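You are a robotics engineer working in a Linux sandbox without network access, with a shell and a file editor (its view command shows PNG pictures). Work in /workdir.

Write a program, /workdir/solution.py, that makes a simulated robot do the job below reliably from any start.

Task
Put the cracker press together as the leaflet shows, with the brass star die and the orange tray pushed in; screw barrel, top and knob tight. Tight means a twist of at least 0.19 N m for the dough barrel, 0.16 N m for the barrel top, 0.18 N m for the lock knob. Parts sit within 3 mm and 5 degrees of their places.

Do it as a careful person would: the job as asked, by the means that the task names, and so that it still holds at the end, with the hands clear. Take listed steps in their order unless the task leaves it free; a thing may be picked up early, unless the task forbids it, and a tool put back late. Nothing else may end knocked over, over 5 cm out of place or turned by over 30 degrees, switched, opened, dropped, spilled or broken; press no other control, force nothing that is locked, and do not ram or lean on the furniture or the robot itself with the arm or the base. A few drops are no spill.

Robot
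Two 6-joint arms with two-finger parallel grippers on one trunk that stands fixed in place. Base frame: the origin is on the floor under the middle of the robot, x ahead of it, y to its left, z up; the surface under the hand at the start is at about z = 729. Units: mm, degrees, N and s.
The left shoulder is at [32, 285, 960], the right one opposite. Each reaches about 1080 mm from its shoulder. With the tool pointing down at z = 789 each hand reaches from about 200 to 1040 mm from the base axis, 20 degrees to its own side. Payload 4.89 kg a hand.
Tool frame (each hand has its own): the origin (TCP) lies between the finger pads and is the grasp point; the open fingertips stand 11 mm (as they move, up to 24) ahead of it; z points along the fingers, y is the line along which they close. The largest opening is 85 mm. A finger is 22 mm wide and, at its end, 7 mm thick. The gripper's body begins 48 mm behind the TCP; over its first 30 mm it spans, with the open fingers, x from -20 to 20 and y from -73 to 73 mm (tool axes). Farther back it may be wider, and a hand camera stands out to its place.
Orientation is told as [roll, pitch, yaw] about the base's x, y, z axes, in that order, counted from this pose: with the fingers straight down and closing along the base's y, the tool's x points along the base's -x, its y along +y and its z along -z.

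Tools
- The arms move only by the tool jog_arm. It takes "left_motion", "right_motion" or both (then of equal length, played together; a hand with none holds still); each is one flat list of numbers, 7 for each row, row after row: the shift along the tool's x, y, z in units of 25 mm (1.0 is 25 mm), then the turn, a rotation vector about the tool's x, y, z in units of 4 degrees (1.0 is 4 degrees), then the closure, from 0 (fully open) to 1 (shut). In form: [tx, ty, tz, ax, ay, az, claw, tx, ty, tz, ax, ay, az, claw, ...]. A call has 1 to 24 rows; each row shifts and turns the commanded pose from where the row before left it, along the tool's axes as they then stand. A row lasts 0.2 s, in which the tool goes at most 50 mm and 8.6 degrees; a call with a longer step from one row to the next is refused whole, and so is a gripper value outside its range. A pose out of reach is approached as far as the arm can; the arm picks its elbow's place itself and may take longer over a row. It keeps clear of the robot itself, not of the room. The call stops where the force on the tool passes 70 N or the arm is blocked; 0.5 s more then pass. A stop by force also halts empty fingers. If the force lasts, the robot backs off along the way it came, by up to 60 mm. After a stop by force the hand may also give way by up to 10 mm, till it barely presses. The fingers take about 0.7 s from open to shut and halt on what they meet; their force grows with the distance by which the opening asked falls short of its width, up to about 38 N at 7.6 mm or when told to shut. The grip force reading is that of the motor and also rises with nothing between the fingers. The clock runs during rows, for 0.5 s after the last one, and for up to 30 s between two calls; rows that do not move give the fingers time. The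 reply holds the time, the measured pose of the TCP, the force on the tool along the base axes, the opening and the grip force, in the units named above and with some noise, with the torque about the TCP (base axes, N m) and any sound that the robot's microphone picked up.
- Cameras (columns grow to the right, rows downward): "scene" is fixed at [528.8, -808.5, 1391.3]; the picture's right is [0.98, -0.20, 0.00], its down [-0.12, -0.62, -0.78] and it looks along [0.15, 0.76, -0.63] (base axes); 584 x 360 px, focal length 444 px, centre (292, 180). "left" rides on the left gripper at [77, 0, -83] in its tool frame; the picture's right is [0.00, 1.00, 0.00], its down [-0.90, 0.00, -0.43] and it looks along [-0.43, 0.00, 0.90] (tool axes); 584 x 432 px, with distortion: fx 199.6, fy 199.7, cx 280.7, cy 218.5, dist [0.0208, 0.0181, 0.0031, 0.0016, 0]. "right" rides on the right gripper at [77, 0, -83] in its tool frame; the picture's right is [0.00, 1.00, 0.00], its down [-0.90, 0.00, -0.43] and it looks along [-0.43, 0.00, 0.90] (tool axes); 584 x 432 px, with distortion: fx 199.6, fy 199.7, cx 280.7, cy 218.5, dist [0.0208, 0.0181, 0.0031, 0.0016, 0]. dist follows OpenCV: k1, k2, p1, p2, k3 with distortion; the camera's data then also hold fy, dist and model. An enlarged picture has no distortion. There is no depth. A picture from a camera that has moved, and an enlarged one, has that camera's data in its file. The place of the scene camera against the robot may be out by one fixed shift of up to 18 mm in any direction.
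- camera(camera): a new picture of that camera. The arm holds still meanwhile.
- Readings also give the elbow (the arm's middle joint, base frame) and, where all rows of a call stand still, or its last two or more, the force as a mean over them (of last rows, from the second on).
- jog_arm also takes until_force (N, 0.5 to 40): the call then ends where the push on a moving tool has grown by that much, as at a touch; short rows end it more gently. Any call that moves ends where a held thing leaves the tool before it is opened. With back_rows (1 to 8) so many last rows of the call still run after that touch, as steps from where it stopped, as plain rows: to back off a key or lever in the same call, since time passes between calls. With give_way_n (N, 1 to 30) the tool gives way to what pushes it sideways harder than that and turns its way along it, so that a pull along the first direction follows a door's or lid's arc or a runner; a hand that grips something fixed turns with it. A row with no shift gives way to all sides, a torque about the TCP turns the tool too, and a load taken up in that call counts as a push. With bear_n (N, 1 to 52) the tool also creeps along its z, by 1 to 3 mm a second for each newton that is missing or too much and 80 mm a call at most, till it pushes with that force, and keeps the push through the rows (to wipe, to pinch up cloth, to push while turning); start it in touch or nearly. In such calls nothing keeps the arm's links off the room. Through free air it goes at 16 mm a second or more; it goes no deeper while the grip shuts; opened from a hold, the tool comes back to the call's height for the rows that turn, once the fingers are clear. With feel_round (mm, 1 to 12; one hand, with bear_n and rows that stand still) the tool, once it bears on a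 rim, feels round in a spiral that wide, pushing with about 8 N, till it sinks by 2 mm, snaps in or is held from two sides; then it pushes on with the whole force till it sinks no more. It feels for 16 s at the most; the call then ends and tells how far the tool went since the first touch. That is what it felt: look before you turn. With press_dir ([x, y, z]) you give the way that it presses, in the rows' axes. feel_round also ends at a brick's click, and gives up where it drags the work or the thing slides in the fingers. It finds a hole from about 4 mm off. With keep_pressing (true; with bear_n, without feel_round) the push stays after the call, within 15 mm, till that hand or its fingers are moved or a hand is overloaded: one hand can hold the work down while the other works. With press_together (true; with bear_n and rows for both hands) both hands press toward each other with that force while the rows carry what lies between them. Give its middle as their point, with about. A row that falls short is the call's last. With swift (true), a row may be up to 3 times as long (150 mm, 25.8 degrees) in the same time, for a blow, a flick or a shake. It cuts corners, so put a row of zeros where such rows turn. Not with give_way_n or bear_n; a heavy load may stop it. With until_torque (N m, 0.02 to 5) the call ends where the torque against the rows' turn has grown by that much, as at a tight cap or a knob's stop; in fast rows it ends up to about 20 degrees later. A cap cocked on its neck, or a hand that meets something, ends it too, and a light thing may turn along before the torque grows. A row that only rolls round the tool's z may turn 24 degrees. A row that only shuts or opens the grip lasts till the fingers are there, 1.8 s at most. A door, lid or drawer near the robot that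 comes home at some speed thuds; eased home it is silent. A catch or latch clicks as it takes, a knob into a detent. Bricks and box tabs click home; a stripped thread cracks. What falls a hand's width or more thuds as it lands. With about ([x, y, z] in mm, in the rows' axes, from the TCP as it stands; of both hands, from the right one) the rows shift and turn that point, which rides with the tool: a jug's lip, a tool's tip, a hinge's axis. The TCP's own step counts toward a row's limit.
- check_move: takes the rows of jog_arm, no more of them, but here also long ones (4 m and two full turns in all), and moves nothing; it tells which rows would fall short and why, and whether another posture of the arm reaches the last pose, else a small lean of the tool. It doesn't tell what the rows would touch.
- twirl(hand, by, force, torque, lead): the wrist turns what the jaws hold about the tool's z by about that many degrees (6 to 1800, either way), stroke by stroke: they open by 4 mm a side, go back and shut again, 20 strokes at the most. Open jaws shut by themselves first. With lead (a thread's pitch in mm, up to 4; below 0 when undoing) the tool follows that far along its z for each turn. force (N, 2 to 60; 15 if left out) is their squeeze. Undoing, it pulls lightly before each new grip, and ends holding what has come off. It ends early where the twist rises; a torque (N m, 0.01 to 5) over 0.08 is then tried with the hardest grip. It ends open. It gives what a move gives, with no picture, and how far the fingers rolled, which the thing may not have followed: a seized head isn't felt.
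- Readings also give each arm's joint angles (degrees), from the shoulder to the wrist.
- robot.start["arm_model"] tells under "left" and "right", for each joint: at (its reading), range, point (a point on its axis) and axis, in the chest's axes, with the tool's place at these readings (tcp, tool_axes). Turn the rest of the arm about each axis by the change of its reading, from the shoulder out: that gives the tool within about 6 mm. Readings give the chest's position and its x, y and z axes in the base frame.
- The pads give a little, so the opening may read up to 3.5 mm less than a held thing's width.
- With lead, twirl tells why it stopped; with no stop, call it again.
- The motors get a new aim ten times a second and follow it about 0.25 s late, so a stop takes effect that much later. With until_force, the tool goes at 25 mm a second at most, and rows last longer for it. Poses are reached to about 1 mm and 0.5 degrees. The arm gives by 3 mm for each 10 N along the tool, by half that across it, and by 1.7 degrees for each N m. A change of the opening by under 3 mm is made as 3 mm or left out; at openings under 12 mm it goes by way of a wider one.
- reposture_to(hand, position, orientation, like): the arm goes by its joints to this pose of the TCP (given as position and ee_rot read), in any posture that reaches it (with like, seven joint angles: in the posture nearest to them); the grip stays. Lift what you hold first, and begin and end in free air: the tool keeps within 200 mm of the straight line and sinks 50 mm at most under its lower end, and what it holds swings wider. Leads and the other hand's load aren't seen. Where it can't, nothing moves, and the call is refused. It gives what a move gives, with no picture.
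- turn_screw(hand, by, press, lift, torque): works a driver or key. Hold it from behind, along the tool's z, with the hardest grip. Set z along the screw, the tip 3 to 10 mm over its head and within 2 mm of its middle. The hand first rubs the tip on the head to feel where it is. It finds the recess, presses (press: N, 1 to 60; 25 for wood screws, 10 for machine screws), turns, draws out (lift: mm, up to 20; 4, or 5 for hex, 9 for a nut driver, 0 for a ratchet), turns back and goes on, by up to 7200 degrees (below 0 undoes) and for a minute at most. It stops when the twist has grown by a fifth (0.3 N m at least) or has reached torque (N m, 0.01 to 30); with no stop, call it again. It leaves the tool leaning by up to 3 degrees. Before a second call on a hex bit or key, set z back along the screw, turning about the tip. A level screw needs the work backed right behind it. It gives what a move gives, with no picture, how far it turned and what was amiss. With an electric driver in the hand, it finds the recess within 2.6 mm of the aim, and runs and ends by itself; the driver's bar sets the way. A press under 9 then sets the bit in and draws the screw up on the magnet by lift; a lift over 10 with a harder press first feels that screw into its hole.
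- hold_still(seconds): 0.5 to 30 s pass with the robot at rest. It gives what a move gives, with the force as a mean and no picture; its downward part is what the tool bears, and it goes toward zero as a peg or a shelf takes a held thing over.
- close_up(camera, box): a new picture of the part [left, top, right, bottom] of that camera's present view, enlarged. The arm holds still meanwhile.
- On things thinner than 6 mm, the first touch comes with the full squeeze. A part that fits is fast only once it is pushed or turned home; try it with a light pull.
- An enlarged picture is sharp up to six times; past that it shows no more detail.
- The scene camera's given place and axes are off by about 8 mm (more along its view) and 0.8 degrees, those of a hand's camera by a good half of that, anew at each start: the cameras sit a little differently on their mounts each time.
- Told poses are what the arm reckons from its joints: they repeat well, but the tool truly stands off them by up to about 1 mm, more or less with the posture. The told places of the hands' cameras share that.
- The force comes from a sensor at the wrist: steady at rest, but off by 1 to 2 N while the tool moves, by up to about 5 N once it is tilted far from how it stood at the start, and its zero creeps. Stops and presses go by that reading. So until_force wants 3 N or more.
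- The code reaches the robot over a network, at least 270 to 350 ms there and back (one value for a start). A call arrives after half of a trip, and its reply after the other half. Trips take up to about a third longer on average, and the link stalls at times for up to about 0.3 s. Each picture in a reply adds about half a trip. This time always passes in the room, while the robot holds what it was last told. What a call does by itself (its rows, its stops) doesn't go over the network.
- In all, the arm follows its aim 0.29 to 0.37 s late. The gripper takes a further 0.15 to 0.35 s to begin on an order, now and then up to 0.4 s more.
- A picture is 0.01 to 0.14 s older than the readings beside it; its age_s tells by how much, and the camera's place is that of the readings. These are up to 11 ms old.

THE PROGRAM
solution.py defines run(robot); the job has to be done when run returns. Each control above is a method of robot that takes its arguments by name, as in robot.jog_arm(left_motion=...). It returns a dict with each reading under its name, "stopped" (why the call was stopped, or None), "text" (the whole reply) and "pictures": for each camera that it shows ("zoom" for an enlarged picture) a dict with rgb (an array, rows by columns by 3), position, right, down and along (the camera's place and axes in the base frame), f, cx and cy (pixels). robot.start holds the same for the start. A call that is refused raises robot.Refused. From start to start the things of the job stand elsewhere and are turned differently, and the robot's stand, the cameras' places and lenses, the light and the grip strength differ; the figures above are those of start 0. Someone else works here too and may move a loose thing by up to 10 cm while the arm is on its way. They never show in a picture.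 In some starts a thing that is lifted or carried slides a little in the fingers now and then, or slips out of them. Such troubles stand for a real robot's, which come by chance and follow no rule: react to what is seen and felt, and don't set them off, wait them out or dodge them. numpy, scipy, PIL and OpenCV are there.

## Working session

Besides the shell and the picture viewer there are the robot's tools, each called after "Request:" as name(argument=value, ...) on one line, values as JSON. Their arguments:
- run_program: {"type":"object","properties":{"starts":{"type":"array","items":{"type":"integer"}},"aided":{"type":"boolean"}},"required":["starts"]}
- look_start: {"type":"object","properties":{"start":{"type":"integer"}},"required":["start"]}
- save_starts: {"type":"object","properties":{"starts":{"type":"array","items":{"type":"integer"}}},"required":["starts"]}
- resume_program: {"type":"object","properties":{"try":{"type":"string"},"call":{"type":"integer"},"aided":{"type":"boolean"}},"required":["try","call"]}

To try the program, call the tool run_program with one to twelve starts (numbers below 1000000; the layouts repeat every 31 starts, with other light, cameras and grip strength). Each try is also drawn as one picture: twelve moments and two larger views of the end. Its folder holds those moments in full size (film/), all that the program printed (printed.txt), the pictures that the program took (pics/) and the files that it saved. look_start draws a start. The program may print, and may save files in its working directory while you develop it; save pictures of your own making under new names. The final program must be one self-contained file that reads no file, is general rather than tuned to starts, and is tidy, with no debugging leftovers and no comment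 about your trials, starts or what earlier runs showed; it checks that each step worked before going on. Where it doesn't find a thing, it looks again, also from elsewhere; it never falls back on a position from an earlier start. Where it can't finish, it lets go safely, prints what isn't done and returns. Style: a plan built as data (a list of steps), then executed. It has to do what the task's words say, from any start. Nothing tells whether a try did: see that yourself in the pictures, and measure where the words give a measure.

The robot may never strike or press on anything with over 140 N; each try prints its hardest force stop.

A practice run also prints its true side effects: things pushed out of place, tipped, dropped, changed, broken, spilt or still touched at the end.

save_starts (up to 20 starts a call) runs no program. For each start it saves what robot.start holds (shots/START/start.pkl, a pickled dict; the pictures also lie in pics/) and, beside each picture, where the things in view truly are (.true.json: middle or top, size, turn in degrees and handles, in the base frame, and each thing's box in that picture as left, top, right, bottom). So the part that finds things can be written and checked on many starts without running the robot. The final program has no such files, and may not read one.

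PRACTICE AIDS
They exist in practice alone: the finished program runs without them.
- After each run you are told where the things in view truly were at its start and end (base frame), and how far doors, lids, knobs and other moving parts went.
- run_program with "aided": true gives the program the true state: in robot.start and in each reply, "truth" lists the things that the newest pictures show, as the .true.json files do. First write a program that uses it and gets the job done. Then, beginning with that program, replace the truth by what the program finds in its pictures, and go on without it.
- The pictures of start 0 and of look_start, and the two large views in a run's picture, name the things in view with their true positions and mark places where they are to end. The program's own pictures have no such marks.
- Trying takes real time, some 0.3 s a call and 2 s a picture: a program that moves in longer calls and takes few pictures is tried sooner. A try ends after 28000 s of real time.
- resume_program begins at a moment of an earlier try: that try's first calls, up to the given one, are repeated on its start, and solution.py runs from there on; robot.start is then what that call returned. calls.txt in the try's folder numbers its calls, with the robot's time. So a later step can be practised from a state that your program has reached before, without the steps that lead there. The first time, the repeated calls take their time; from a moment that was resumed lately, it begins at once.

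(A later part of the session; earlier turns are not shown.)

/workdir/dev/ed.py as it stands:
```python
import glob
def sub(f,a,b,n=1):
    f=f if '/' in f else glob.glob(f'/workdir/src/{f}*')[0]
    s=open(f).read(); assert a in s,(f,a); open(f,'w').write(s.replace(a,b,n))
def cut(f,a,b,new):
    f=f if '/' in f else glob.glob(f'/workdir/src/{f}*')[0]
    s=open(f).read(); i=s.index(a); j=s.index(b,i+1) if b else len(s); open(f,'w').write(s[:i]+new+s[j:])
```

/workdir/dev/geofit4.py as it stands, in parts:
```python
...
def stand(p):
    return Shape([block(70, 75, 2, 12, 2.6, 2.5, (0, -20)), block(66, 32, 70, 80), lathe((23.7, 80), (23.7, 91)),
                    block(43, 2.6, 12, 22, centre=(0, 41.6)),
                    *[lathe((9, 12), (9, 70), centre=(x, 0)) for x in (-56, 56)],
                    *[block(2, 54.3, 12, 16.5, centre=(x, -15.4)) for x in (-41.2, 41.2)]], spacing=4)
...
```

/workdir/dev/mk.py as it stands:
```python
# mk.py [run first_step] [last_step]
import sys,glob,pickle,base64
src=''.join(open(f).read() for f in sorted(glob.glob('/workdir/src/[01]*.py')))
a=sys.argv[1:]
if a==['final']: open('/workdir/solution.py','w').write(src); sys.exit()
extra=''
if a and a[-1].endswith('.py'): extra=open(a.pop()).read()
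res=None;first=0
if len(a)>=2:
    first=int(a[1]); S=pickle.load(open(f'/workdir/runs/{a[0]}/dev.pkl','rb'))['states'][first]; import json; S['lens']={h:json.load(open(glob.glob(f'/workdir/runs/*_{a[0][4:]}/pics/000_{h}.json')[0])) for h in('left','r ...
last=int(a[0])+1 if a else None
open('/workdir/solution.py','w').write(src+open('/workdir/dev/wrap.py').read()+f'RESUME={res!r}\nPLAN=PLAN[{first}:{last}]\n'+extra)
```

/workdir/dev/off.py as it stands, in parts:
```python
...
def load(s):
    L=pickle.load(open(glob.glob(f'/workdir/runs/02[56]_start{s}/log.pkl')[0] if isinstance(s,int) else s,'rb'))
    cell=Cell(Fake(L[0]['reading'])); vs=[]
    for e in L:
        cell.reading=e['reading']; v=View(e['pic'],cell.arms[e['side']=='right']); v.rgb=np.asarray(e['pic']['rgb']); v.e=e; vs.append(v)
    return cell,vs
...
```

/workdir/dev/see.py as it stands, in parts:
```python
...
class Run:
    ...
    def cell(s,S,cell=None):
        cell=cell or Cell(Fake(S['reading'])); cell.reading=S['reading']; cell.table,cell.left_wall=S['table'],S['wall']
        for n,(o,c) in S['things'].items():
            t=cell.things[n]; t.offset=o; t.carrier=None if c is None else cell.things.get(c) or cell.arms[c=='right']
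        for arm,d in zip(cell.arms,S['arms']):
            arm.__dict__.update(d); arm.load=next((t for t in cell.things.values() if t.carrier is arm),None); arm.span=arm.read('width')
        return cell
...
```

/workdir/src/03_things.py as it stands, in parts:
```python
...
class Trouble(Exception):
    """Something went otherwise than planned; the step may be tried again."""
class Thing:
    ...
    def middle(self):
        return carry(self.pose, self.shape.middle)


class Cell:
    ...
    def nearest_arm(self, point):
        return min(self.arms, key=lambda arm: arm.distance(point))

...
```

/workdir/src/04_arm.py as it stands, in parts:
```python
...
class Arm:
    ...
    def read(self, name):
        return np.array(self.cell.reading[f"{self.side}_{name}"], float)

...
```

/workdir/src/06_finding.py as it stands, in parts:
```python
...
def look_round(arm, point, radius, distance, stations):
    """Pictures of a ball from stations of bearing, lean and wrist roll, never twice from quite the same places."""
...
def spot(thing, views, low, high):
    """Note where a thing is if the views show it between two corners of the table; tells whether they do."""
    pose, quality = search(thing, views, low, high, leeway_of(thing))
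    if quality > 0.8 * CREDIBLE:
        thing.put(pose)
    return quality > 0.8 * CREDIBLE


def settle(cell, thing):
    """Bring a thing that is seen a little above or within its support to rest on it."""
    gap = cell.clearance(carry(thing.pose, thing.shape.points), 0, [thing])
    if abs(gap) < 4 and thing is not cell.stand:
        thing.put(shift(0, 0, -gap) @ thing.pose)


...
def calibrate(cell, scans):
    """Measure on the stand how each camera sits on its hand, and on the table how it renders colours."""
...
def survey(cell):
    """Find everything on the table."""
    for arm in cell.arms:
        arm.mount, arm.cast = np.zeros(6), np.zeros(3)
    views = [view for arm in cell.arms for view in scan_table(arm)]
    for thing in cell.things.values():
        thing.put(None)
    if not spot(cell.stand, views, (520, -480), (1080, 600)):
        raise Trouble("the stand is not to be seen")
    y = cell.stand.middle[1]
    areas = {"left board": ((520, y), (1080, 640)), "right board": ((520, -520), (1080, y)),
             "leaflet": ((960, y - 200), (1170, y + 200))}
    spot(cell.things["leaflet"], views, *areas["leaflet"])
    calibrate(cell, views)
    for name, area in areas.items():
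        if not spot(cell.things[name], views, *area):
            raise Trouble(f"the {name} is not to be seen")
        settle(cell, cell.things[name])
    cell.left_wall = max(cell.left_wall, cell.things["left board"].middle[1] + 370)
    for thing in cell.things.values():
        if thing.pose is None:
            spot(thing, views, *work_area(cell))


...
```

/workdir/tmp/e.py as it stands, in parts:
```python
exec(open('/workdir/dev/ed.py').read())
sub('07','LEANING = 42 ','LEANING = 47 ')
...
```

```bash
cd /workdir && cat dev/sim.py dev/wrap.py dev/side.py dev/drop.py dev/q2.py
```

```text
# kinematic stand-in: python dev/sim.py first count
exec(open('/workdir/dev/off.py').read())
import multiprocessing as mp, traceback, io
from scipy.optimize import minimize
LAY=[L for L in pickle.load(open('/workdir/tmp/layouts.pkl','rb')) if 'left board' in L and 'right board' in L]
PM,PS=float(os.environ.get('PM',0.12)),float(os.environ.get('PS',0.15)); V='V' in os.environ
COM={'plunger':45,'knob':9.5,'top':9,'barrel':45}
def rest(cell,p,xy,yaw,t,spin=0):
    com=np.array([0,0,COM.get(p.name,p.shape.middle[2])]); R0=turn(Z,yaw)@turn(X,t)@turn(Z,spin)@shift(-com); B=[inverse(b.pose) for b in cell.boards]
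    pts=p.shape.points[::3]
    def pose(a):
        P=shift(*xy,0)@nudge(np.r_[0,0,0,a,1e-6])@R0; q=carry(P,pts); on=np.any([(np.abs(carry(b,q))[:,:2]<(100,140)).all(1) for b in B],0)
        P[2,3]+=(cell.table+8*on-q[:,2]).max(); return P
    r=minimize(lambda a:carry(pose(a),com)[2],np.zeros(2),method='Nelder-Mead',options=dict(initial_simplex=[(0,0),(3,0),(0,3)],xatol=.2,fatol=.05,maxfev=80))
    return pose(r.x)
def free(cell,p,pose,gap):
    pts=carry(pose,p.shape.points); 
    if pts[:,0].min()<cell.edge+10: return False
    return all(o.shape.distance(carry(inverse(o.pose),pts)).min()>gap and p.shape.distance(carry(inverse(pose)@o.pose,o.shape.points)).min()>gap for o in cell.obstacles([p]+([] if p is cell.stand else cell.boards)))
class Robot:
    class Refused(Exception): pass
    def __init__(s):
        s.P={'left':pointing_down((430,335,1080)),'right':pointing_down((430,-335,1080))}; s.w={'left':85,'right':85}; s.hold={'left':0,'right':0}; s.t=0; s.notes=[]
        s.start=dict(s.reading(),pictures={})
    def reading(s,text='',stopped=None):
        r={'chest position':(0,0,960),'text':text,'stopped':stopped}
        for h,P in s.P.items():
            r[h+'_position']=place(P); r[h+'_ee_rot']=Rotation.from_matrix((P@turn(Y,180))[:3,:3]).as_euler('xyz',degrees=True); r[h+'_width']=max(s.w[h],s.hold[h]); r[h+'_torque']=(0,0,0)
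        return r
    def jog_arm(s,left_motion=None,right_motion=None,**o):
        h='left' if left_motion else 'right'; rows=np.reshape(left_motion or right_motion,(-1,7)); arm=s.cell.arms[h=='right']; P=s.P[h]; Ps=[]
        for r in rows: P=P@nudge(r[:6]*(25,25,25,4,4,4)); Ps.append(P)
        Ps=np.array(Ps); s.w[h]=85*(1-rows[-1,6]); s.t+=.2*len(rows)+1
        if s.w[h]>s.hold[h]: s.hold[h]=0
        a,ra=arm.spheres(Ps); b,rb=arm.other.spheres(arm.other.pose[None]); m,n=ra>15,rb>15
        d=((cdist(a[:,m].reshape(-1,3),b[0,n])-rb[n]).min(1).reshape(len(Ps),-1)-ra[m]).min(1)
        bad=(d<-8)|(arm.posture(Ps).stretch>0.997); where='.'.join([f.name for f in traceback.extract_stack(limit=7)[:-3]][-3:])
        if bad.any():
            k=bad.argmax(); s.notes.append(f'{"ARMS" if d[k]<-8 else "REACH"} {where}'); s.P[h]=Ps[k-1] if k else s.P[h]; return s.reading('out of reach')
        c=s.cell.clearance(a[:,ra>15][:,:-3],ra[ra>15][:-3]).min()
        if c<0 and a[...,1].max()+80<s.cell.left_wall: s.notes.append(f'HIT {c:.0f} {where}')
        s.P[h]=Ps[-1]; return s.reading(stopped='torque' if 'until_torque' in o and 'bear_n' in o else None)
class Dummy:
    def anchor(s): pass
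Arm.photograph=Arm.enlarge=lambda *a:Dummy()
def fit(thing,pose,*a,**k): return pose,0.9
def best_fit(thing,poses,*a,**k): return poses[0],0.9
def pin_down(thing,views): return thing.pose,0.9
def take_stock(cell): pass
def lower(arm,goal): arm.glide(hand_for(arm.load,goal)); return True
def slide_in(arm,runway,goal): arm.glide(hand_for(arm.load,runway)); arm.glide(hand_for(arm.load,goal)); return True
Wrench.twist=lambda s,angle=0:0.5*(angle>0)
_clasp=Arm.clasp
def clasp(arm,thing,*a): arm.cell.robot.hold[arm.side]=a[0] if a else WIDTHS[thing.name]; _clasp(arm,thing,*a)
Arm.clasp=clasp
_sd=set_down
def set_down(move):
    th=move.arm.load; cell=move.arm.cell; _sd(move); th.put(move.goal); cell.robot.notes.append(f'.down {th.name}')
    if 20<tilt(move.goal)%180<70 or 110<tilt(move.goal)<160: th.put(rest(cell,th,th.middle[:2],heading(move.goal[:3,0]),0))
_shove=shove
def shove(cell,th,*a):
    why=(th.name,round(tilt(th.pose)),round(cell.nearest_arm(th.middle).distance(th.middle)),min((round(o.shape.distance(carry(inverse(o.pose)@th.pose,th.shape.points)).min()),o.name) for o in cell.obstacles([th]+[b for b in cell.boards if b.shape.distance(carry(inverse(b.pose),th.middle)*(1,1,0)+4*Z)<0])))
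    cell.robot.notes.append(f'shove {why}'); r=_shove(cell,th,*a)
    if r is not None: th.put(r)
    P=th.pose; m=carry(P,(0,0,COM.get(th.name,th.shape.middle[2])))[:2]+cell.rng.normal(0,3,2)
    if abs(tilt(P)-90)<30 and th.name in('barrel','plunger','handle'): th.put(rest(cell,th,m,heading(P[:3,2])+90,90))
    else: th.put(rest(cell,th,m,heading(P[:3,0]),180*(tilt(P)>110)))
_take=take
def take(move,th):
    cell=move.arm.cell if move.arm else None
    if cell and cell.rng.random()<PM:
        for _ in range(30):
            d=slant(cell.rng.uniform(0,360),90)*cell.rng.uniform(40,100); P=shift(d)@th.pose
            if th is not cell.stand:
                lying=abs(tilt(P)-90)<30; P=rest(cell,th,(th.middle+d)[:2],heading(P[:3,2])+90 if lying else heading(P[:3,0]),90 if lying else 180*(tilt(P)>90))
            if free(cell,th,P,8): th.put(P); raise Trouble('.moved '+th.name)
    _take(move,th); cell.robot.notes.append(f'.take {th.name} {move.arm.side[0]}{move.cost:.0f}'+' skew'*(move.skew is not SQUARE)+' pinch'*int(move.width!=WIDTHS[th.name])) if move.cost>40 else 0
_pu=pick_up
FALL={'tray':(0,),'star die':(0,0,0,90),'barrel':(94,),'plunger':(97,97,0),'top':(0,0,90,180),'handle':(0,90),'knob':(0,90,180)}
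def pick_up(move,th):
    m=th.middle; _pu(move,th); cell=move.arm.cell; g=cell.rng
    if g.random()<PS:
        move.arm.unload(); cell.robot.hold[move.arm.side]=0; t=g.choice(FALL[th.name])
        for _ in range(100):
            P=rest(cell,th,m[:2]+g.normal(0,40 if 80<t<100 and th.name!='handle' else 15,2),g.uniform(0,360),t)
            if free(cell,th,P,0): break
        th.put(P); raise Trouble(f'.slip {th.name} {t}')
_route=Arm.route
def route(arm,goal):
    try: return _route(arm,goal)
    except Trouble:
        f=lambda p:f'{place(p).round()} z{p[:3,2]} r{arm.roll(p):.0f} s{arm.posture(p[None]).stretch[0]:.2f} c{arm.clearance(p[None])[0]:.0f}'
        arm.cell.robot.notes.append('.'*(not V)+'NOWAY '+'.'.join(f.name for f in traceback.extract_stack(limit=5)[:-2])+f' {f(arm.aim)} > {f(goal)} wall {arm.cell.left_wall:.0f}'); raise
Arm.route=route
def layout(seed):
    g=np.random.default_rng(seed); robot=Robot(); cell=robot.cell=Cell(robot); cell.rng=g; T=cell.things; U=g.uniform
    cell.table=U(722,740); F=shift(U(705,855),U(-120,220),cell.table)@turn(Z,g.normal(0,5))
    for n,s in(('left board',1),('right board',-1)): T[n].put(F@shift(U(-15,15),s*U(208,245),0)@turn(Z,-90+g.normal(0,5)))
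    T['leaflet'].put(F@shift(U(195,270),U(-100,100),6)@turn(Z,-90+g.normal(0,4))@turn(X,60))
    cell.edge=min(carry(b.pose,BOARD.corners)[:,0].min() for b in cell.boards)-U(45,90); cell.left_wall=max(520,T['left board'].middle[1]+370)
    for _ in range(500):
        P=F@shift(U(-90,130),U(-25,25),0)@turn(Z,g.choice([-90,-90,0,90,180])+U(-22,22))@shift(0,20,0)
        if free(cell,cell.stand,P,3): break
    else: return layout(seed+100000)
    cell.stand.put(P)
    for n in('ribbon die','tray','star die','plunger','barrel','top','handle','knob'):
        b='left board' if n in('tray','star die','ribbon die','plunger') else 'right board'
        while True:
            L=LAY[g.integers(len(LAY))]; xy=(T[b].middle+L[n][0]-L[b][0])[:2]+g.normal(0,12,2)
            P=rest(cell,T[n],xy,U(0,360),94 if n=='barrel' or n=='plunger' and g.random()<.2 else 0,U(0,360)*(n=='plunger'))
            if free(cell,T[n],P,15): T[n].put(P); break
    return cell
def stuck(seed):
    robot=Robot(); cell=robot.cell=Cell(robot); D=pickle.load(open(f'/workdir/tmp/sim/{seed}.pkl','rb')); cell.table,cell.left_wall,cell.edge,cell.rng=D['table'],D['wall'],D['edge'],np.random.default_rng(0)
    for n,(p,c) in D['things'].items(): cell.things[n].put(p,cell.stand if c else None)
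    return cell
def draw(cell,seed,title):
    im=np.full((230,320,3),210,np.uint8); c=(cell.boards[0].middle+cell.boards[1].middle)/2; px=lambda p:np.int32(np.c_[160-(p[:,1]-c[1])/2.8,125-(p[:,0]-c[0])/2.8]*8)
    C={'stand':(40,120,40),'tray':(0,140,255),'top':(0,0,220),'star die':(0,200,200),'handle':(40,70,140),'knob':(0,0,0),'leaflet':(255,255,255),'barrel':(150,120,120),'plunger':(255,200,200),'ribbon die':(130,130,130)}
    for t in sorted(cell.things.values(),key=lambda t:(t.shape is not BOARD,t is not cell.stand)):
        for s in t.shape.solids:
            h=cv2.convexHull(px(carry(t.pose,s.corners))); cv2.fillConvexPoly(im,h,C.get(t.name,(120,170,200)),16,3); cv2.polylines(im,[h],True,(0,0,0),1,16,3)
    for a in cell.arms: cv2.circle(im,tuple(int(v) for v in px(a.base[None])[0]),int(900/2.8*8),(255,0,0),1,16,3)
    cv2.putText(im,f'{seed} {title}',(3,224),0,.45,(0,0,0)); cv2.imwrite(f'/workdir/tmp/sim/{seed}.png',im)
def job(seed):
    cell=layout(seed); N=cell.robot.notes; t0=time.process_time()
    globals()['print']=lambda s:N.append(s.split(': ',1)[1])
    try: left=list(itertools.dropwhile(lambda step:carry_out(cell,*step),PLAN[1:]))
    except Exception: left=[('CRASH '+traceback.format_exc()[-400:],)]
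    del globals()['print']; job.cell=cell
    if left: draw(cell,seed,left[0][0]); pickle.dump(dict(table=cell.table,wall=cell.left_wall,edge=cell.edge,things={n:(t.pose,t.carrier is cell.stand) for n,t in cell.things.items()}),open(f'/workdir/tmp/sim/{seed}.pkl','wb'))
    return seed,left[0][0] if left else '',N,time.process_time()-t0
if __name__=='__main__':
    seeds=[int(s) for s in sys.argv[1].split(',') if s] if ',' in sys.argv[1] else range(int(sys.argv[1]),int(sys.argv[1])+int(sys.argv[2]))
    bad=[]; cpu=[]
    for seed,fail,N,t in mp.Pool(2).imap(job,seeds):
        n=[f'{k}'+(f' x{c}' if c>1 else '') for k,c in collections.Counter(x for x in N if V or x[0]!='.').items()]; bad+=[seed]*bool(fail); cpu.append(t)
        if fail or n: print(seed,'FAIL '+fail if fail else 'ok','|','; '.join(n)[:2000 if V else 150],flush=True)
    if bad: grid([cv2.imread(f'/workdir/tmp/sim/{s}.png')[...,::-1] for s in bad[:16]],cols=4)
    print(len(bad),'of',len(seeds),'failed; cpu',np.mean(cpu).round(1),np.max(cpu).round())

# ======== development wrapper
import pickle,time,base64,traceback,sys
np.set_printoptions(precision=1,suppress=True,linewidth=200)
TN={'stand':'press stand','tray':'catch tray','top':'barrel top','handle':'plunger handle','knob':'lock knob','barrel':'dough barrel','left board':'press parts board','right board':'press parts board','leaflet':'press leaflet'}
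class Abort(Exception): pass
class D: limit=3200; most=1; troubles=0; n=0; f=open('log.txt','w'); truth={}; views=[]; states={}; cell=None; fits=[]
def L(*a): print(*a,file=D.f,flush=True)
def state(cell):
    ref=lambda c:None if c is None else getattr(c,'side',None) or c.name
    return dict(n=D.n,table=cell.table,wall=cell.left_wall,things={n:(t.offset,ref(t.carrier)) for n,t in cell.things.items()},arms=[dict(mount=a.mount,cast=a.cast,opening=a.opening,aim=a.aim) for a in cell.arms],reading={k:v for k,v in cell.reading.items() if k not in('pictures','truth','text')})
_call=Cell.call
def call(self,control,**k):
    if self.reading['clock']-self.robot.start['clock']>D.limit or D.troubles>D.most: raise Abort
    r=_call(self,control,**k); D.n+=1
    for t in r.get('truth') or []:
        if 'centre' in t and 'board' not in t['name']: D.truth[t['name']]=dict(t,n=D.n)
    for h in('left','right'):
        if h+'_motion' in k:
            o={a:(round(b,2) if isinstance(b,float) else b) for a,b in k.items() if 'motion' not in a and a!='press_dir'}
            ex=[l for l in r['text'].split('\n') if not l.startswith(('left_','right_','chest','clock','left joints','right joints'))]
            ex=' '.join(ex).replace('the force on the tool changed by as much as was asked','TOUCH').split('; the commanded')[0]
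            fr=[f.name for f in traceback.extract_stack(limit=7)[:-1] if f.name not in('play','inner')][-2:]
            p=np.array(r[h+'_position'])-(0,0,self.table)
            L(D.n,f"{r['clock']:.0f}s",h[0],'.'.join(fr),len(k[h+'_motion'])//7,p,np.array(r[h+'_ee_rot']),'F',np.array(r[h+'_ft_force']),'Tz',r[h+'_torque'][2],'w',r[h+'_width'],r[h+'_grasp_force'] if 'clasp' in fr else '',*o.values(),ex[:200])
    return r
Cell.call=call
_vi=View.__init__
def vi(self,picture,arm):
    _vi(self,picture,arm); self.id=len(D.views); self.n=D.n
    D.views.append(dict(side=arm.side,state=state(arm.cell),truth=dict(D.truth),pic=dict(picture,rgb=cv2.imencode('.jpg',np.asarray(picture['rgb'])[...,::-1],[1,96,cv2.IMWRITE_JPEG_SAMPLING_FACTOR,cv2.IMWRITE_JPEG_SAMPLING_FACTOR_444])[1])))
View.__init__=vi
def tell(tag,thing,pose,q,views,args=None):
    if pose is None: return L('   #',tag,thing.name,'none')
    t=D.truth.get(TN.get(thing.name,thing.name)); m=carry(pose,thing.shape.middle); s=''
    if t and t['n']>=min(v.n for v in views): s=f"err {m-t['centre']} true tilt {t.get('tilt')} yaw {t.get('yaw')}"
    D.fits.append(dict(tag=tag,name=thing.name,pose=pose,q=q,views=[(v.id,v.camera) for v in views],args=args))
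    L(f'   #{len(D.fits)-1}',tag,thing.name,f'q {q:.2f}',m-(0,0,D.cell.table),f'tilt {tilt(pose):.1f} yaw {heading(pose[:3,0]):.1f}',s)
def logged(f):
    def inner(thing,pose,views,*a,**k):
        r=f(thing,pose,views,*a,**k); c=sys._getframe(1).f_code.co_name
        if c not in('best_fit','search','<listcomp>'): tell(c,thing,*r,views,(pose,a))
        return r
    return inner
fit,best_fit=logged(fit),logged(best_fit)
_search=search
def search(thing,views,*a,**k):
    r=_search(thing,views,*a,**k); tell('search',thing,*r,views); return r
_co=carry_out
def carry_out(cell,title,*a):
    D.cell=cell; i=[s[0] for s in PLAN0].index(title)
    if RESUME and not D.states:
        S=pickle.loads(base64.b64decode(RESUME)); D.n=S['n']; cell.lenses={h:dict(d,rgb=np.zeros((432,584,3))) for h,d in S['lens'].items()}; cell.table,cell.left_wall=S['table'],S['wall']
        for n,(o,c) in S['things'].items(): cell.things[n].offset=o; cell.things[n].carrier=cell.things[c] if c else None
        for arm,d in zip(cell.arms,S['arms']): arm.__dict__.update(d)
    D.states[i]=state(cell); L('==',i,title,D.n,f'cpu {time.process_time():.0f}')
    try: return _co(cell,title,*a)
    finally: pickle.dump(dict(views=D.views,states=D.states,fits=D.fits),open('dev.pkl','wb'))
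_fh=free_hands
def free_hands(cell):
    L('!!',sys.exc_info()[1]); D.troubles+=sys.exc_info()[1] is not None and not any(w in str(sys.exc_info()[1]) for w in('slipped','slid ','no longer')); _fh(cell)
_run=run
def run(robot):
    try: _run(robot)
    except Abort: print('ABORT')
PLAN0=PLAN
D.limit=6000; D.most=8
def upset(cell,name):
    part=cell.things[name]; locate(cell,part); settle(cell,part)
    takes=resting_costs(cell,part,part.pose)
    if name!='handle':
        pit=np.degrees(np.arccos(-GRIPS[name][...,2,2])); takes=np.where(pit>34,takes,np.inf)
    move=best_move(cell,part,takes,takes,part.pose); arm=move.arm; m=part.middle
    pick_up(move,part); h=arm.aim
    if name=='handle': goals=[shift(0,0,-dz)@turn(part.pose[:3,0],a,part.middle)@h for a in(55,-55) for dz in (35,25,15)]; goals=[turn(Z,b,m)@g for g in goals for b in range(0,360,30)]
    else: goals=[shift(0,0,-dz)@turn(Z,b,m)@turn(h[:3,1],a,part.middle)@h for dz in (50-WIDTHS[name]/2+part.shape.height/2-1,25) for a in(90,-90) for b in cell.chance.permutation(12)*30]
    goal=arm.cheapest(np.array(goals),np.arange(len(goals)),0.5,50)
    arm.travel(shift(0,0,40)@goal); arm.glide(goal,15,until_force=4); let_go(arm)
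def refetch(cell,name):
    part=cell.things[name]; locate(cell,part); move=fetch(cell,part); L('!! FETCHED',name); put_back(move.arm)
def push(cell,name):
    part=cell.things[name]; locate(cell,part); settle(cell,part); shove(cell,part); locate(cell,part)
PLAN=PLAN[:1]+[('stand',position_stand)]+[s for n in('handle','star die','knob','top') for s in((f'upset {n}',upset,n),(f'refetch {n}',refetch,n))]+[('push die',push,'star die'),('push barrel',push,'barrel')]
PLAN0=PLAN
D.limit=6000; D.most=6
_tv=Arm.travel; D.dropped=set(); D.rng=None
def tv(self,goal):
    if self.load and self.load.name not in D.dropped:
        D.rng=D.rng or np.random.default_rng(int(abs(sum(self.cell.robot.start['left_position']))*10)+int(self.cell.table*100))
        D.dropped.add(self.load.name); poses=self.route(goal); k=int(D.rng.integers(0,min(13,len(poses)-4))); o=self.opening
        if k: self.play(poses[:k])
        L('!! INJECT',self.load.name,k,self.load.middle-(0,0,self.cell.table))
        self.opening=min(85,self.span+10); self.play(poses[k:k+4]); self.play([self.aim]*2); self.grip(o)
    return _tv(self,goal)
Arm.travel=tv
exec(open('/workdir/dev/off.py').read())
for f in sorted(glob.glob('/workdir/runs/0[34]*/dev.pkl')):
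    P=pickle.load(open(f,'rb'))
    if 1 not in P['states'] or 0 not in P['states']: continue
    S=P['states'][1]; p=S['things']['leaflet'][0]; t=[v['truth']['press leaflet'] for v in P['views'] if 'press leaflet' in v['truth']]
    e=carry(p,SHAPES['leaflet'].middle)-t[0]['centre'] if t else np.zeros(3)
    q=[round(x['q'],2) for x in P['fits'] if x['name']=='leaflet']
    if p[1,0]>0 or length(e)>8 or q[-1]<0.6: print(f[14:26],p[:3,1],e,q)
```

```bash
cd /workdir && cat dev/off.py dev/lg dev/see.py dev/tile.py; ls runs | tail -30; python - <<'E'
import pickle,numpy as np
np.set_printoptions(precision=0,suppress=True)
L=pickle.load(open('tmp/layouts.pkl','rb'))
print(len(L)); print(L[0])
E
```

```text
import pickle,glob,time,sys,os
os.environ.setdefault('OMP_NUM_THREADS','1'); os.environ.setdefault('OPENBLAS_NUM_THREADS','1')
for f in sorted(glob.glob('/workdir/src/[01]*.py')): exec(compile(open(f).read(),f,'exec'))
np.set_printoptions(precision=2,suppress=True,linewidth=200)
TN={'stand':'press stand','tray':'catch tray','top':'barrel top','handle':'plunger handle','knob':'lock knob','barrel':'dough barrel','left board':'press parts board','right board':'press parts board','leaflet':'press leaflet'}
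class Fake:
    def __init__(s,r): s.start=dict(r,pictures={})
def load(s):
    L=pickle.load(open(glob.glob(f'/workdir/runs/02[56]_start{s}/log.pkl')[0] if isinstance(s,int) else s,'rb'))
    cell=Cell(Fake(L[0]['reading'])); vs=[]
    for e in L:
        cell.reading=e['reading']; v=View(e['pic'],cell.arms[e['side']=='right']); v.rgb=np.asarray(e['pic']['rgb']); v.e=e; vs.append(v)
    return cell,vs
def truth(vs,name,near):
    c=[t for v in vs for t in v.e['truth'] if t['name']==TN.get(name,name) and 'centre' in t]
    return min(c,key=lambda t:length(t['centre']-near)) if c else None
def overlay(v,items,gain=1.3):
    im=np.clip(v.rgb*gain,0,255).astype(np.uint8)
    for thing,pose in items:
        for t in trace(thing,pose,[v]):
            for u,r in zip(v.project(carry(pose,t.points)),t.rim):
                cv2.circle(im,tuple(int(x) for x in u*16),8,(255,255,0) if r else (0,255,255),-1,cv2.LINE_AA,4)
    return im
def crop(v,thing,pose,size=240,r=None):
    m=carry(pose,thing.shape.middle); c=v.project(m); r=(r or thing.shape.radius*1.25)*v.scale(m); k=size/2/r
    M=np.array([[k,0,size/2-k*c[0]],[0,k,size/2-k*c[1]]])
    im=cv2.warpAffine(np.clip(v.rgb*1.3,0,255).astype(np.uint8),M,(size,size),flags=cv2.INTER_CUBIC)
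    for t in trace(thing,pose,[v]):
        for u,r in zip(v.project(carry(pose,t.points))*k+M[:,2],t.rim):
            cv2.circle(im,tuple(int(x) for x in u*16),8,(255,255,0) if r else (0,255,255),-1,cv2.LINE_AA,4)
    return im
def grid(ims,out='/workdir/tmp/a.png',cols=3):
    h,w=max(i.shape[0] for i in ims),max(i.shape[1] for i in ims)
    ims=[cv2.copyMakeBorder(i,0,h-i.shape[0],0,w-i.shape[1],0) for i in ims]
    while len(ims)%cols: ims.append(ims[0]*0)
    cv2.imwrite(out,np.vstack([np.hstack(ims[i:i+cols]) for i in range(0,len(ims),cols)])[...,::-1])
def prep(s,upto=None):
    cell,vs=load(s); sv=vs[:8]+vs[13:21]; cv=vs[8:13]+vs[21:]
    f=f'/workdir/tmp/prep{s}.pkl'
    if os.path.exists(f):
        D=pickle.load(open(f,'rb'))
        for a,m,c in zip(cell.arms,D['m'],D['c']): a.mount,a.cast=m,c
        for n,p in D['p'].items():
            if n==upto: break
            cell.things[n].put(p)
        cell.table=D['p']['stand'][2,3]
        for v in vs: v.adjust(np.zeros(2))
        return cell,sv,cv
    st=cell.things['stand']
    pose,q=search(st,sv,(520,-480),(1080,600),LEVEL)
    pose,q=fit(st,pose,vs,LEVEL,10,cell.arms); pose,q=fit(st,pose,vs,LEVEL,3,cell.arms); st.pose=pose; cell.table=pose[2,3]
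    for arm in cell.arms:
        g=np.vstack([v.tones[::8,::8].reshape(-1,3) for v in vs if v.arm is arm]); g=g[vs[0].likeness('table',g+vs[0].arm.cast)>0.2]
        arm.cast=(np.median(g,0)-TINTS['table'][0])*(0,1,1)
    for n,th in cell.things.items():
        if n=='stand': continue
        lo,hi=[520,-480],[1080,600]
        if n=='left board': lo[1]=st.middle[1]
        if n=='right board': hi[1]=st.middle[1]
        if n=='leaflet': lo,hi=(980,st.middle[1]-150),(1150,st.middle[1]+150)
        th.pose,q=search(th,sv,lo,hi,LEVEL if 'board' in n else FREE)
    pickle.dump(dict(m=[a.mount for a in cell.arms],c=[a.cast for a in cell.arms],p={n:t.pose for n,t in cell.things.items()}),open(f,'wb'))
    return prep(s,upto)
#!/bin/bash
# lg run step [from] [to]
awk -v s="$2" '/^== /{f=($2==s)} f' /workdir/runs/$1/log.txt | grep -v 'face.travel\|park.travel\|scan_table.travel\|take.grip\|regrip.grip\|regrip.spin\|regrip.glide\|take.travel\|let_go.glide' | sed 's/  */ /g; s/\[ /[/g; s/ \]/]/g; s/stopped in row//; s/(\(left\|right\) hand)//; s/the torque grew.*/TORQUE/; s/true //' | awk '!(/study/ && p==$3){print} {p=(/study/)?$3:""}' | cut -c1-${W:-170} | sed -n "${3:-1},${4:-400}p"
exec(open('/workdir/dev/off.py').read())
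class Run:
    def __init__(s,name): s.D=pickle.load(open(f'/workdir/runs/{name}/dev.pkl','rb')); s.fits=s.D['fits']
    def cell(s,S,cell=None):
        cell=cell or Cell(Fake(S['reading'])); cell.reading=S['reading']; cell.table,cell.left_wall=S['table'],S['wall']
        for n,(o,c) in S['things'].items():
            t=cell.things[n]; t.offset=o; t.carrier=None if c is None else cell.things.get(c) or cell.arms[c=='right']
        for arm,d in zip(cell.arms,S['arms']):
            arm.__dict__.update(d); arm.load=next((t for t in cell.things.values() if t.carrier is arm),None); arm.span=arm.read('width')
        return cell
    def views(s,ids):
        cell=None; vs=[]
        for i in ids:
            e=s.D['views'][i]; cell=s.cell(e['state'],cell); rgb=cv2.imdecode(e['pic']['rgb'],1)[...,::-1].copy()
            v=View(dict(e['pic'],rgb=rgb),cell.arms[e['side']=='right']); v.rgb=rgb; v.truth=e['truth']; vs.append(v)
        return cell,vs
    def fit(s,k):
        f=s.fits[k]; cell,vs=s.views([i for i,_ in f['views']])
        for v,(_,c) in zip(vs,f['views']): v.camera=c
        return cell,vs,cell.things[f['name']],f
if __name__=='__main__':
    ims=[]; size=int(os.environ.get('S',300))
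    for a in sys.argv[1:]:
        if 'start' in a: R=Run(a); continue
        cell,vs,th,f=R.fit(int(a))
        for v in vs[:4]:
            im=overlay(v,[] if 'RAW' in os.environ else [(th,f['pose'])]) if 'FULL' in os.environ else crop(v,th,f['pose'],size)
            cv2.putText(im,f"{a} {f['q']:.2f}",(3,14),0,0.5,(255,0,255)); ims.append(im)
    grid(ims,cols=int(os.environ.get('C',5)))
import sys,glob,cv2,numpy as np,os
run=sys.argv[1]; a,b=int(sys.argv[2]),int(sys.argv[3])
fs=[f for f in sorted(glob.glob(f'/workdir/runs/{run}/pics/*_zoom.png')) if a<=int(os.path.basename(f).split('_')[0])<=b][:20]
ims=[]
for f in fs:
    im=cv2.resize(cv2.imread(f),(300,222)); cv2.putText(im,os.path.basename(f).split('_')[0],(3,16),0,.55,(0,255,255),2); ims.append(im)
while len(ims)%5: ims.append(ims[0]*0)
cv2.imwrite('/workdir/tmp/a.png',np.vstack([np.hstack(ims[i:i+5]) for i in range(0,len(ims),5)]))
040_start162
040_start163
040_start164
040_start168
040_start169
041_start189
041_start195
041_start200
042_start16
042_start17
042_start18
042_start19
042_start199
042_start20
043_start21
043_start22
043_start23
043_start24
043_start25
043_start49
044_start26
044_start27
044_start28
044_start29
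044_start30
045_start22
045_start26
045_start27
045_start28
045_start29
31
{'stand': (array([869., -90., 775.]), -174.0, 0), 'tray': (array([896., 174., 746.]), 172.0, 0), 'star die': (array([814., 128., 743.]), 93.0, 0), 'plunger': (array([716.,  64., 802.]), 79.0, 0), 'handle': (array([ 583., -343.,  742.]), 64.0, 12), 'barrel': (array([ 969., -214.,  754.]), -131.0, 94), 'top': (array([ 786., -337.,  748.]), 152.0, 0), 'knob': (array([ 651., -308.,  745.]), 147.0, 0), 'ribbon die': (array([732., 178., 743.]), -62.0, 0), 'brown mailer left inner wall': (array([ 666., -611.,  730.]), None, None), 'brown mailer left front ear': (array([ 574., -665.,  730.]), None, None), 'brown mailer left wall top': (array([ 664., -640.,  730.]), None, None), 'brown mailer left outer wall': (array([ 661., -670.,  730.]), None, None), 'brown mailer left back ear': (array([ 747., -681.,  730.]), None, None), 'right board': (array([ 747., -311.,  733.]), -102.0, 0), 'left board': (array([824., 138., 733.]), -87.0, 0)}
```

```bash
cd /workdir && python - <<'E'
exec(open('dev/ed.py').read())
cut('06','    y = cell.stand.middle[1]\n','        settle(cell, cell.things[name])','''    y = cell.stand.middle[1]
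    behind = np.array([1080, y, 860])
    rear = look_round(cell.nearest_arm(behind), behind, 350, 500, [(-25, 55), (0, 55), (25, 55)])
    areas = {"left board": (views, (520, y), (1080, 640)), "right board": (views, (520, -520), (1080, y)),
             "leaflet": (rear, (940, y - 200), (1200, y + 200))}
    spot(cell.things["leaflet"], *areas["leaflet"])
    calibrate(cell, views)
    for name, area in areas.items():
        if not spot(cell.things[name], *area):
            raise Trouble(f"the {name} is not to be seen")
''')
E
python dev/mk.py 0
```

```text
(no output)
```

Request:
run_program(starts=[7,10,22,27,3,29], aided=true)

```text
start 7: the program ran to its end; ended at 159 s after 58 calls; force stops 0; side effects: none; picture: runs/047_start7/film.png
truly, at the start (base frame, mm): press stand middle [889.0, -59.0, 779.0], turned -90.0 degrees; catch tray middle [905.0, 258.0, 750.0], turned -47.0 degrees; star die middle [719.0, 89.0, 744.0], turned -30.0 degrees; plunger middle [976.0, 147.0, 806.0], turned -48.0 degrees; plunger handle middle [905.0, -215.0, 749.0], turned -146.0 degrees; dough barrel middle [733.0, -148.0, 759.0], turned 85.0 degrees; barrel top middle [931.0, -331.0, 752.0], turned 80.0 degrees; lock knob middle [712.0, -296.0, 749.0], turned -50.0 degrees; ribbon die middle [769.0, 215.0, 747.0], turned -59.0 degrees; press parts board middle [864.0, 180.0, 737.0], turned -84.0 degrees; press parts board middle [837.0, -294.0, 737.0], turned -95.0 degrees
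truly, at the end (base frame, mm): press stand middle [889.0, -59.0, 779.0], turned -90.0 degrees; catch tray middle [905.0, 258.0, 750.0], turned -47.0 degrees; star die middle [719.0, 89.0, 744.0], turned -30.0 degrees; plunger middle [976.0, 147.0, 806.0], turned -48.0 degrees; plunger handle middle [905.0, -215.0, 749.0], turned -146.0 degrees; dough barrel middle [733.0, -148.0, 759.0], turned 85.0 degrees; barrel top middle [931.0, -331.0, 752.0], turned 80.0 degrees; lock knob middle [712.0, -296.0, 749.0], turned -50.0 degrees
truly, parts that move: brown mailer left inner wall turns from 90 (shut) to 0 (open) degrees: 0 at the start, 0 to 0 on the way, 0 at the end; brown mailer left wall top turns from 90 (shut) to 0 (open) degrees: 0 at the start, 0 to 0 on the way, 0 at the end; brown mailer left back ear turns from 90 (shut) to 0 (open) degrees: 0 at the start, 0 to 0 on the way, 0 at the end
The press is assembled.

start 10: the program ran to its end; ended at 173 s after 62 calls; force stops 0; side effects: none; picture: runs/047_start10/film.png
truly, at the start (base frame, mm): press stand middle [883.0, 32.0, 776.0], turned -88.0 degrees; catch tray middle [976.0, 331.0, 747.0], turned 106.0 degrees; star die middle [853.0, 180.0, 745.0], turned 49.0 degrees; plunger middle [1001.0, 235.0, 804.0], turned -127.0 degrees; plunger handle middle [714.0, -188.0, 746.0], turned -94.0 degrees; dough barrel middle [947.0, -202.0, 764.0], turned -162.0 degrees; barrel top middle [802.0, -252.0, 749.0], turned 88.0 degrees; lock knob middle [681.0, -51.0, 739.0], turned -131.0 degrees; press parts board middle [846.0, -176.0, 734.0], turned -87.0 degrees; brown mailer left inner wall middle [777.0, -473.0, 732.0], turned to 0.0 degrees (shut 90.0, open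 0.0); brown mailer left front ear middle [688.0, -532.0, 732.0], turned to -0.0 degrees (shut 90.0, open 0.0); ribbon die middle [793.0, 321.0, 745.0], turned -67.0 degrees; brown mailer left wall top middle [776.0, -503.0, 732.0], turned to 0.0 degrees (shut 90.0, open 0.0)
truly, at the end (base frame, mm): press stand middle [883.0, 32.0, 776.0], turned -88.0 degrees; catch tray middle [976.0, 331.0, 747.0], turned 106.0 degrees; star die middle [853.0, 180.0, 745.0], turned 49.0 degrees; plunger middle [1001.0, 235.0, 804.0], turned -127.0 degrees; plunger handle middle [714.0, -188.0, 746.0], turned -94.0 degrees; dough barrel middle [947.0, -202.0, 764.0], turned -162.0 degrees; barrel top middle [802.0, -252.0, 749.0], turned 88.0 degrees; lock knob middle [681.0, -51.0, 739.0], turned -131.0 degrees
truly, parts that move: brown mailer left inner wall turns from 90 (shut) to 0 (open) degrees: 0 at the start, 0 to 0 on the way, 0 at the end; brown mailer left front ear turns from 90 (shut) to 0 (open) degrees: -0 at the start, -0 to -0 on the way, -0 at the end; brown mailer left wall top turns from 90 (shut) to 0 (open) degrees: 0 at the start, 0 to 0 on the way, 0 at the end; brown mailer left outer wall turns from 90 (shut) to 0 (open) degrees: 0 at the start, 0 to 0 on the way, 0 at the end
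The press is assembled.

start 22: the program ran to its end; ended at 168 s after 62 calls; force stops 0; side effects: none; picture: runs/047_start22/film.png
truly, at the start (base frame, mm): press stand middle [876.0, 24.0, 785.0], turned 88.0 degrees; catch tray middle [951.0, 325.0, 756.0], turned 39.0 degrees; star die middle [885.0, 174.0, 754.0], turned 97.0 degrees; plunger middle [960.0, 196.0, 813.0], turned -124.0 degrees; plunger handle middle [692.0, -93.0, 755.0], turned -1.0 degrees; dough barrel middle [893.0, -152.0, 773.0], turned -149.0 degrees; barrel top middle [703.0, -225.0, 758.0], turned 174.0 degrees; lock knob middle [778.0, -244.0, 756.0], turned 150.0 degrees; ribbon die middle [761.0, 299.0, 754.0], turned -70.0 degrees; press parts board middle [786.0, -203.0, 743.0], turned -100.0 degrees; press parts board middle [847.0, 247.0, 743.0], turned -95.0 degrees
truly, at the end (base frame, mm): press stand middle [876.0, 24.0, 785.0], turned 88.0 degrees; catch tray middle [951.0, 325.0, 756.0], turned 39.0 degrees; star die middle [885.0, 174.0, 754.0], turned 97.0 degrees; plunger middle [960.0, 196.0, 813.0], turned -124.0 degrees; plunger handle middle [692.0, -93.0, 755.0], turned -1.0 degrees; dough barrel middle [893.0, -152.0, 773.0], turned -149.0 degrees; barrel top middle [703.0, -225.0, 758.0], turned 174.0 degrees; lock knob middle [778.0, -244.0, 756.0], turned 150.0 degrees; brown mailer left front ear middle [600.0, -562.0, 741.0], turned to -0.0 degrees (shut 90.0, open 0.0)
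truly, parts that move: brown mailer left front ear turns from 90 (shut) to 0 (open) degrees: -0 at the start, -0 to -0 on the way, -0 at the end; brown mailer left inner wall turns from 90 (shut) to 0 (open) degrees: 0 at the start, 0 to 0 on the way, 0 at the end; brown mailer left wall top turns from 90 (shut) to 0 (open) degrees: 0 at the start, 0 to 0 on the way, 0 at the end; brown mailer left outer wall turns from 90 (shut) to 0 (open) degrees: 0 at the start, 0 to 0 on the way, 0 at the end
The press is assembled.

start 27: the program ran to its end; ended at 169 s after 62 calls; force stops 0; side effects: none; picture: runs/047_start27/film.png
truly, at the start (base frame, mm): press stand middle [897.0, 138.0, 783.0], turned -99.0 degrees; catch tray middle [889.0, 458.0, 754.0], turned 139.0 degrees; star die middle [715.0, 279.0, 750.0], turned -105.0 degrees; plunger middle [904.0, 342.0, 811.0], turned 46.0 degrees; plunger handle middle [998.0, -71.0, 745.0], turned 91.0 degrees; dough barrel middle [710.0, 0.0, 767.0], turned -119.0 degrees; barrel top middle [834.0, -94.0, 756.0], turned -17.0 degrees; lock knob middle [781.0, 15.0, 754.0], turned -106.0 degrees; ribbon die middle [737.0, 386.0, 752.0], turned -46.0 degrees; press parts board middle [838.0, -78.0, 741.0], turned -87.0 degrees; brown mailer left inner wall middle [818.0, -393.0, 739.0], turned to 0.0 degrees (shut 90.0, open 0.0); brown mailer left front ear middle [736.0, -461.0, 739.0], turned to -0.0 degrees (shut 90.0, open 0.0); brown mailer left wall top middle [820.0, -422.0, 739.0], turned to 0.0 degrees (shut 90.0, open 0.0); press parts board middle [837.0, 372.0, 741.0], turned -71.0 degrees; brown mailer left outer wall middle [822.0, -452.0, 739.0], turned to 0.0 degrees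 (shut 90.0, open 0.0)
truly, at the end (base frame, mm): press stand middle [897.0, 138.0, 783.0], turned -99.0 degrees; catch tray middle [889.0, 458.0, 754.0], turned 139.0 degrees; star die middle [715.0, 279.0, 750.0], turned -105.0 degrees; plunger middle [904.0, 342.0, 811.0], turned 46.0 degrees; plunger handle middle [998.0, -71.0, 745.0], turned 91.0 degrees; dough barrel middle [710.0, 0.0, 767.0], turned -119.0 degrees; barrel top middle [834.0, -94.0, 756.0], turned -17.0 degrees; lock knob middle [781.0, 15.0, 754.0], turned -106.0 degrees
truly, parts that move: brown mailer left inner wall turns from 90 (shut) to 0 (open) degrees: 0 at the start, 0 to 0 on the way, 0 at the end; brown mailer left front ear turns from 90 (shut) to 0 (open) degrees: -0 at the start, -0 to -0 on the way, -0 at the end; brown mailer left wall top turns from 90 (shut) to 0 (open) degrees: 0 at the start, 0 to 0 on the way, 0 at the end; brown mailer left outer wall turns from 90 (shut) to 0 (open) degrees: 0 at the start, 0 to 0 on the way, 0 at the end; brown mailer left back ear turns from 90 (shut) to 0 (open) degrees: 0 at the start, 0 to 0 on the way, 0 at the end
The press is assembled.

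start 3: the program ran to its end; ended at 166 s after 61 calls; force stops 0; side effects: none; picture: runs/047_start3/film.png
truly, at the start (base frame, mm): press stand middle [828.0, 33.0, 786.0], turned -9.0 degrees; catch tray middle [852.0, 342.0, 757.0], turned 155.0 degrees; star die middle [736.0, 241.0, 754.0], turned -99.0 degrees; plunger middle [822.0, 193.0, 813.0], turned 101.0 degrees; plunger handle middle [605.0, -295.0, 756.0], turned 60.0 degrees; dough barrel middle [876.0, -252.0, 769.0], turned -118.0 degrees; barrel top middle [612.0, -168.0, 759.0], turned -108.0 degrees; lock knob middle [791.0, -304.0, 756.0], turned -9.0 degrees; press parts board middle [726.0, -237.0, 744.0], turned -87.0 degrees; ribbon die middle [676.0, 313.0, 754.0], turned -68.0 degrees; brown mailer left inner wall middle [695.0, -507.0, 741.0], turned to 0.0 degrees (shut 90.0, open 0.0); brown mailer left wall top middle [696.0, -536.0, 741.0], turned to 0.0 degrees (shut 90.0, open 0.0); press parts board middle [764.0, 264.0, 744.0], turned -93.0 degrees; brown mailer left outer wall middle [696.0, -566.0, 741.0], turned to 0.0 degrees (shut 90.0, open 0.0); brown mailer left front ear middle [609.0, -570.0, 741.0], turned to -0.0 degrees (shut 90.0, open 0.0); brown mailer left back ear middle [782.0, -569.0, 741.0], turned to 0.0 degrees (shut 90.0, open 0.0)
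truly, at the end (base frame, mm): press stand middle [828.0, 33.0, 786.0], turned -9.0 degrees; catch tray middle [852.0, 342.0, 757.0], turned 155.0 degrees; star die middle [736.0, 241.0, 754.0], turned -99.0 degrees; plunger middle [822.0, 193.0, 813.0], turned 101.0 degrees; plunger handle middle [605.0, -295.0, 756.0], turned 60.0 degrees; dough barrel middle [876.0, -252.0, 769.0], turned -118.0 degrees; barrel top middle [612.0, -168.0, 759.0], turned -108.0 degrees; lock knob middle [791.0, -304.0, 756.0], turned -9.0 degrees; ribbon die middle [676.0, 313.0, 754.0], turned -68.0 degrees; brown mailer left front ear middle [609.0, -570.0, 741.0], turned to -0.0 degrees (shut 90.0, open 0.0)
truly, parts that move: brown mailer left inner wall turns from 90 (shut) to 0 (open) degrees: 0 at the start, 0 to 0 on the way, 0 at the end; brown mailer left wall top turns from 90 (shut) to 0 (open) degrees: 0 at the start, 0 to 0 on the way, 0 at the end; brown mailer left outer wall turns from 90 (shut) to 0 (open) degrees: 0 at the start, 0 to 0 on the way, 0 at the end; brown mailer left front ear turns from 90 (shut) to 0 (open) degrees: -0 at the start, -0 to -0 on the way, -0 at the end; brown mailer left back ear turns from 90 (shut) to 0 (open) degrees: 0 at the start, 0 to 0 on the way, 0 at the end
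The press is assembled.

start 29: the program ran to its end; ended at 153 s after 58 calls; force stops 0; side effects: none; picture: runs/047_start29/film.png
truly, at the start (base frame, mm): press stand middle [660.0, -10.0, 771.0], turned -8.0 degrees; catch tray middle [715.0, 269.0, 742.0], turned 10.0 degrees; star die middle [851.0, 91.0, 736.0], turned -149.0 degrees; plunger middle [835.0, 230.0, 798.0], turned 108.0 degrees; plunger handle middle [604.0, -295.0, 741.0], turned 92.0 degrees; dough barrel middle [839.0, -233.0, 757.0], turned -4.0 degrees; barrel top middle [698.0, -205.0, 744.0], turned 85.0 degrees; lock knob middle [640.0, -135.0, 741.0], turned 154.0 degrees; ribbon die middle [610.0, 238.0, 739.0], turned -63.0 degrees; press parts board middle [702.0, 196.0, 729.0], turned -88.0 degrees; press parts board middle [718.0, -223.0, 729.0], turned -84.0 degrees; brown mailer left inner wall middle [684.0, -551.0, 726.0], turned to 0.0 degrees (shut 90.0, open 0.0); brown mailer left wall top middle [685.0, -580.0, 726.0], turned to 0.0 degrees (shut 90.0, open 0.0); brown mailer left front ear middle [600.0, -615.0, 726.0], turned to -0.0 degrees (shut 90.0, open 0.0); brown mailer left outer wall middle [686.0, -610.0, 726.0], turned to 0.0 degrees (shut 90.0, open 0.0); brown mailer left back ear middle [773.0, -610.0, 726.0], turned to 0.0 degrees (shut 90.0, open 0.0)
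truly, at the end (base frame, mm): press stand middle [660.0, -10.0, 771.0], turned -8.0 degrees; catch tray middle [715.0, 269.0, 742.0], turned 10.0 degrees; star die middle [851.0, 91.0, 736.0], turned -149.0 degrees; plunger middle [835.0, 230.0, 798.0], turned 108.0 degrees; plunger handle middle [604.0, -295.0, 741.0], turned 92.0 degrees; dough barrel middle [839.0, -233.0, 757.0], turned -4.0 degrees; barrel top middle [698.0, -205.0, 744.0], turned 85.0 degrees; lock knob middle [640.0, -135.0, 741.0], turned 154.0 degrees; ribbon die middle [610.0, 238.0, 739.0], turned -63.0 degrees
truly, parts that move: brown mailer left inner wall turns from 90 (shut) to 0 (open) degrees: 0 at the start, 0 to 0 on the way, 0 at the end; brown mailer left wall top turns from 90 (shut) to 0 (open) degrees: 0 at the start, 0 to 0 on the way, 0 at the end; brown mailer left front ear turns from 90 (shut) to 0 (open) degrees: -0 at the start, -0 to -0 on the way, -0 at the end; brown mailer left outer wall turns from 90 (shut) to 0 (open) degrees: 0 at the start, 0 to 0 on the way, 0 at the end; brown mailer left back ear turns from 90 (shut) to 0 (open) degrees: 0 at the start, 0 to 0 on the way, 0 at the end
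The press is assembled.
```

```bash
cd /workdir && grep -h 'search' runs/047*/log.txt | grep -v board | awk '{ if ($3=="leaflet" || $5+0<0.5 && $4=="q") print }' | cut -c1-150
```

```text
   #1 search leaflet q 0.82 [1157.7   27.1  137.7] tilt 60.0 yaw -105.7 
   #16 search leaflet q 0.83 [1156.6   25.3  137. ] tilt 60.0 yaw -106.1 err [-18.4   5.3   3.6] true tilt 0 yaw -106.0
   #1 search leaflet q 0.70 [1135.4  -65.3  147. ] tilt 60.0 yaw -95.5 
   #16 search leaflet q 0.84 [1135.9  -57.9  137.7] tilt 60.0 yaw -96.7 err [-19.1   2.1   4.8] true tilt 0 yaw -97.0
   #1 search leaflet q 0.81 [1129.2  217.3  147.8] tilt 60.0 yaw -89.8 
   #16 search leaflet q 0.85 [1134.2  222.2  138.2] tilt 60.0 yaw -91.0 err [-18.8   0.2   5.4] true tilt 0 yaw -91.0
   #1 search leaflet q 0.69 [968.9  54.9 128.5] tilt 60.0 yaw -88.2 err [-25.1   0.9   1.5] true tilt 0 yaw -88.0
   #16 search leaflet q 0.81 [974.6  52.7 137.6] tilt 60.0 yaw -88.2 err [-19.4  -1.3   5.6] true tilt 0 yaw -88.0
   #1 search leaflet q 0.76 [1052.1  -40.6  150.6] tilt 60.0 yaw -96.1 err [-27.9  -3.6   7.6] true tilt 0 yaw -96.0
   #16 search leaflet q 0.89 [1061.5  -34.7  137.1] tilt 60.0 yaw -96.5 err [-18.5   2.3   4.5] true tilt 0 yaw -96.0
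   #1 search leaflet q 0.80 [1134.2  -80.6  140.4] tilt 60.0 yaw -90.2 err [-20.8   5.4   5.4] true tilt 0 yaw -91.0
   #16 search leaflet q 0.88 [1135.   -85.4  137. ] tilt 60.0 yaw -90.9 err [-20.    0.6   4.6] true tilt 0 yaw -91.0
```

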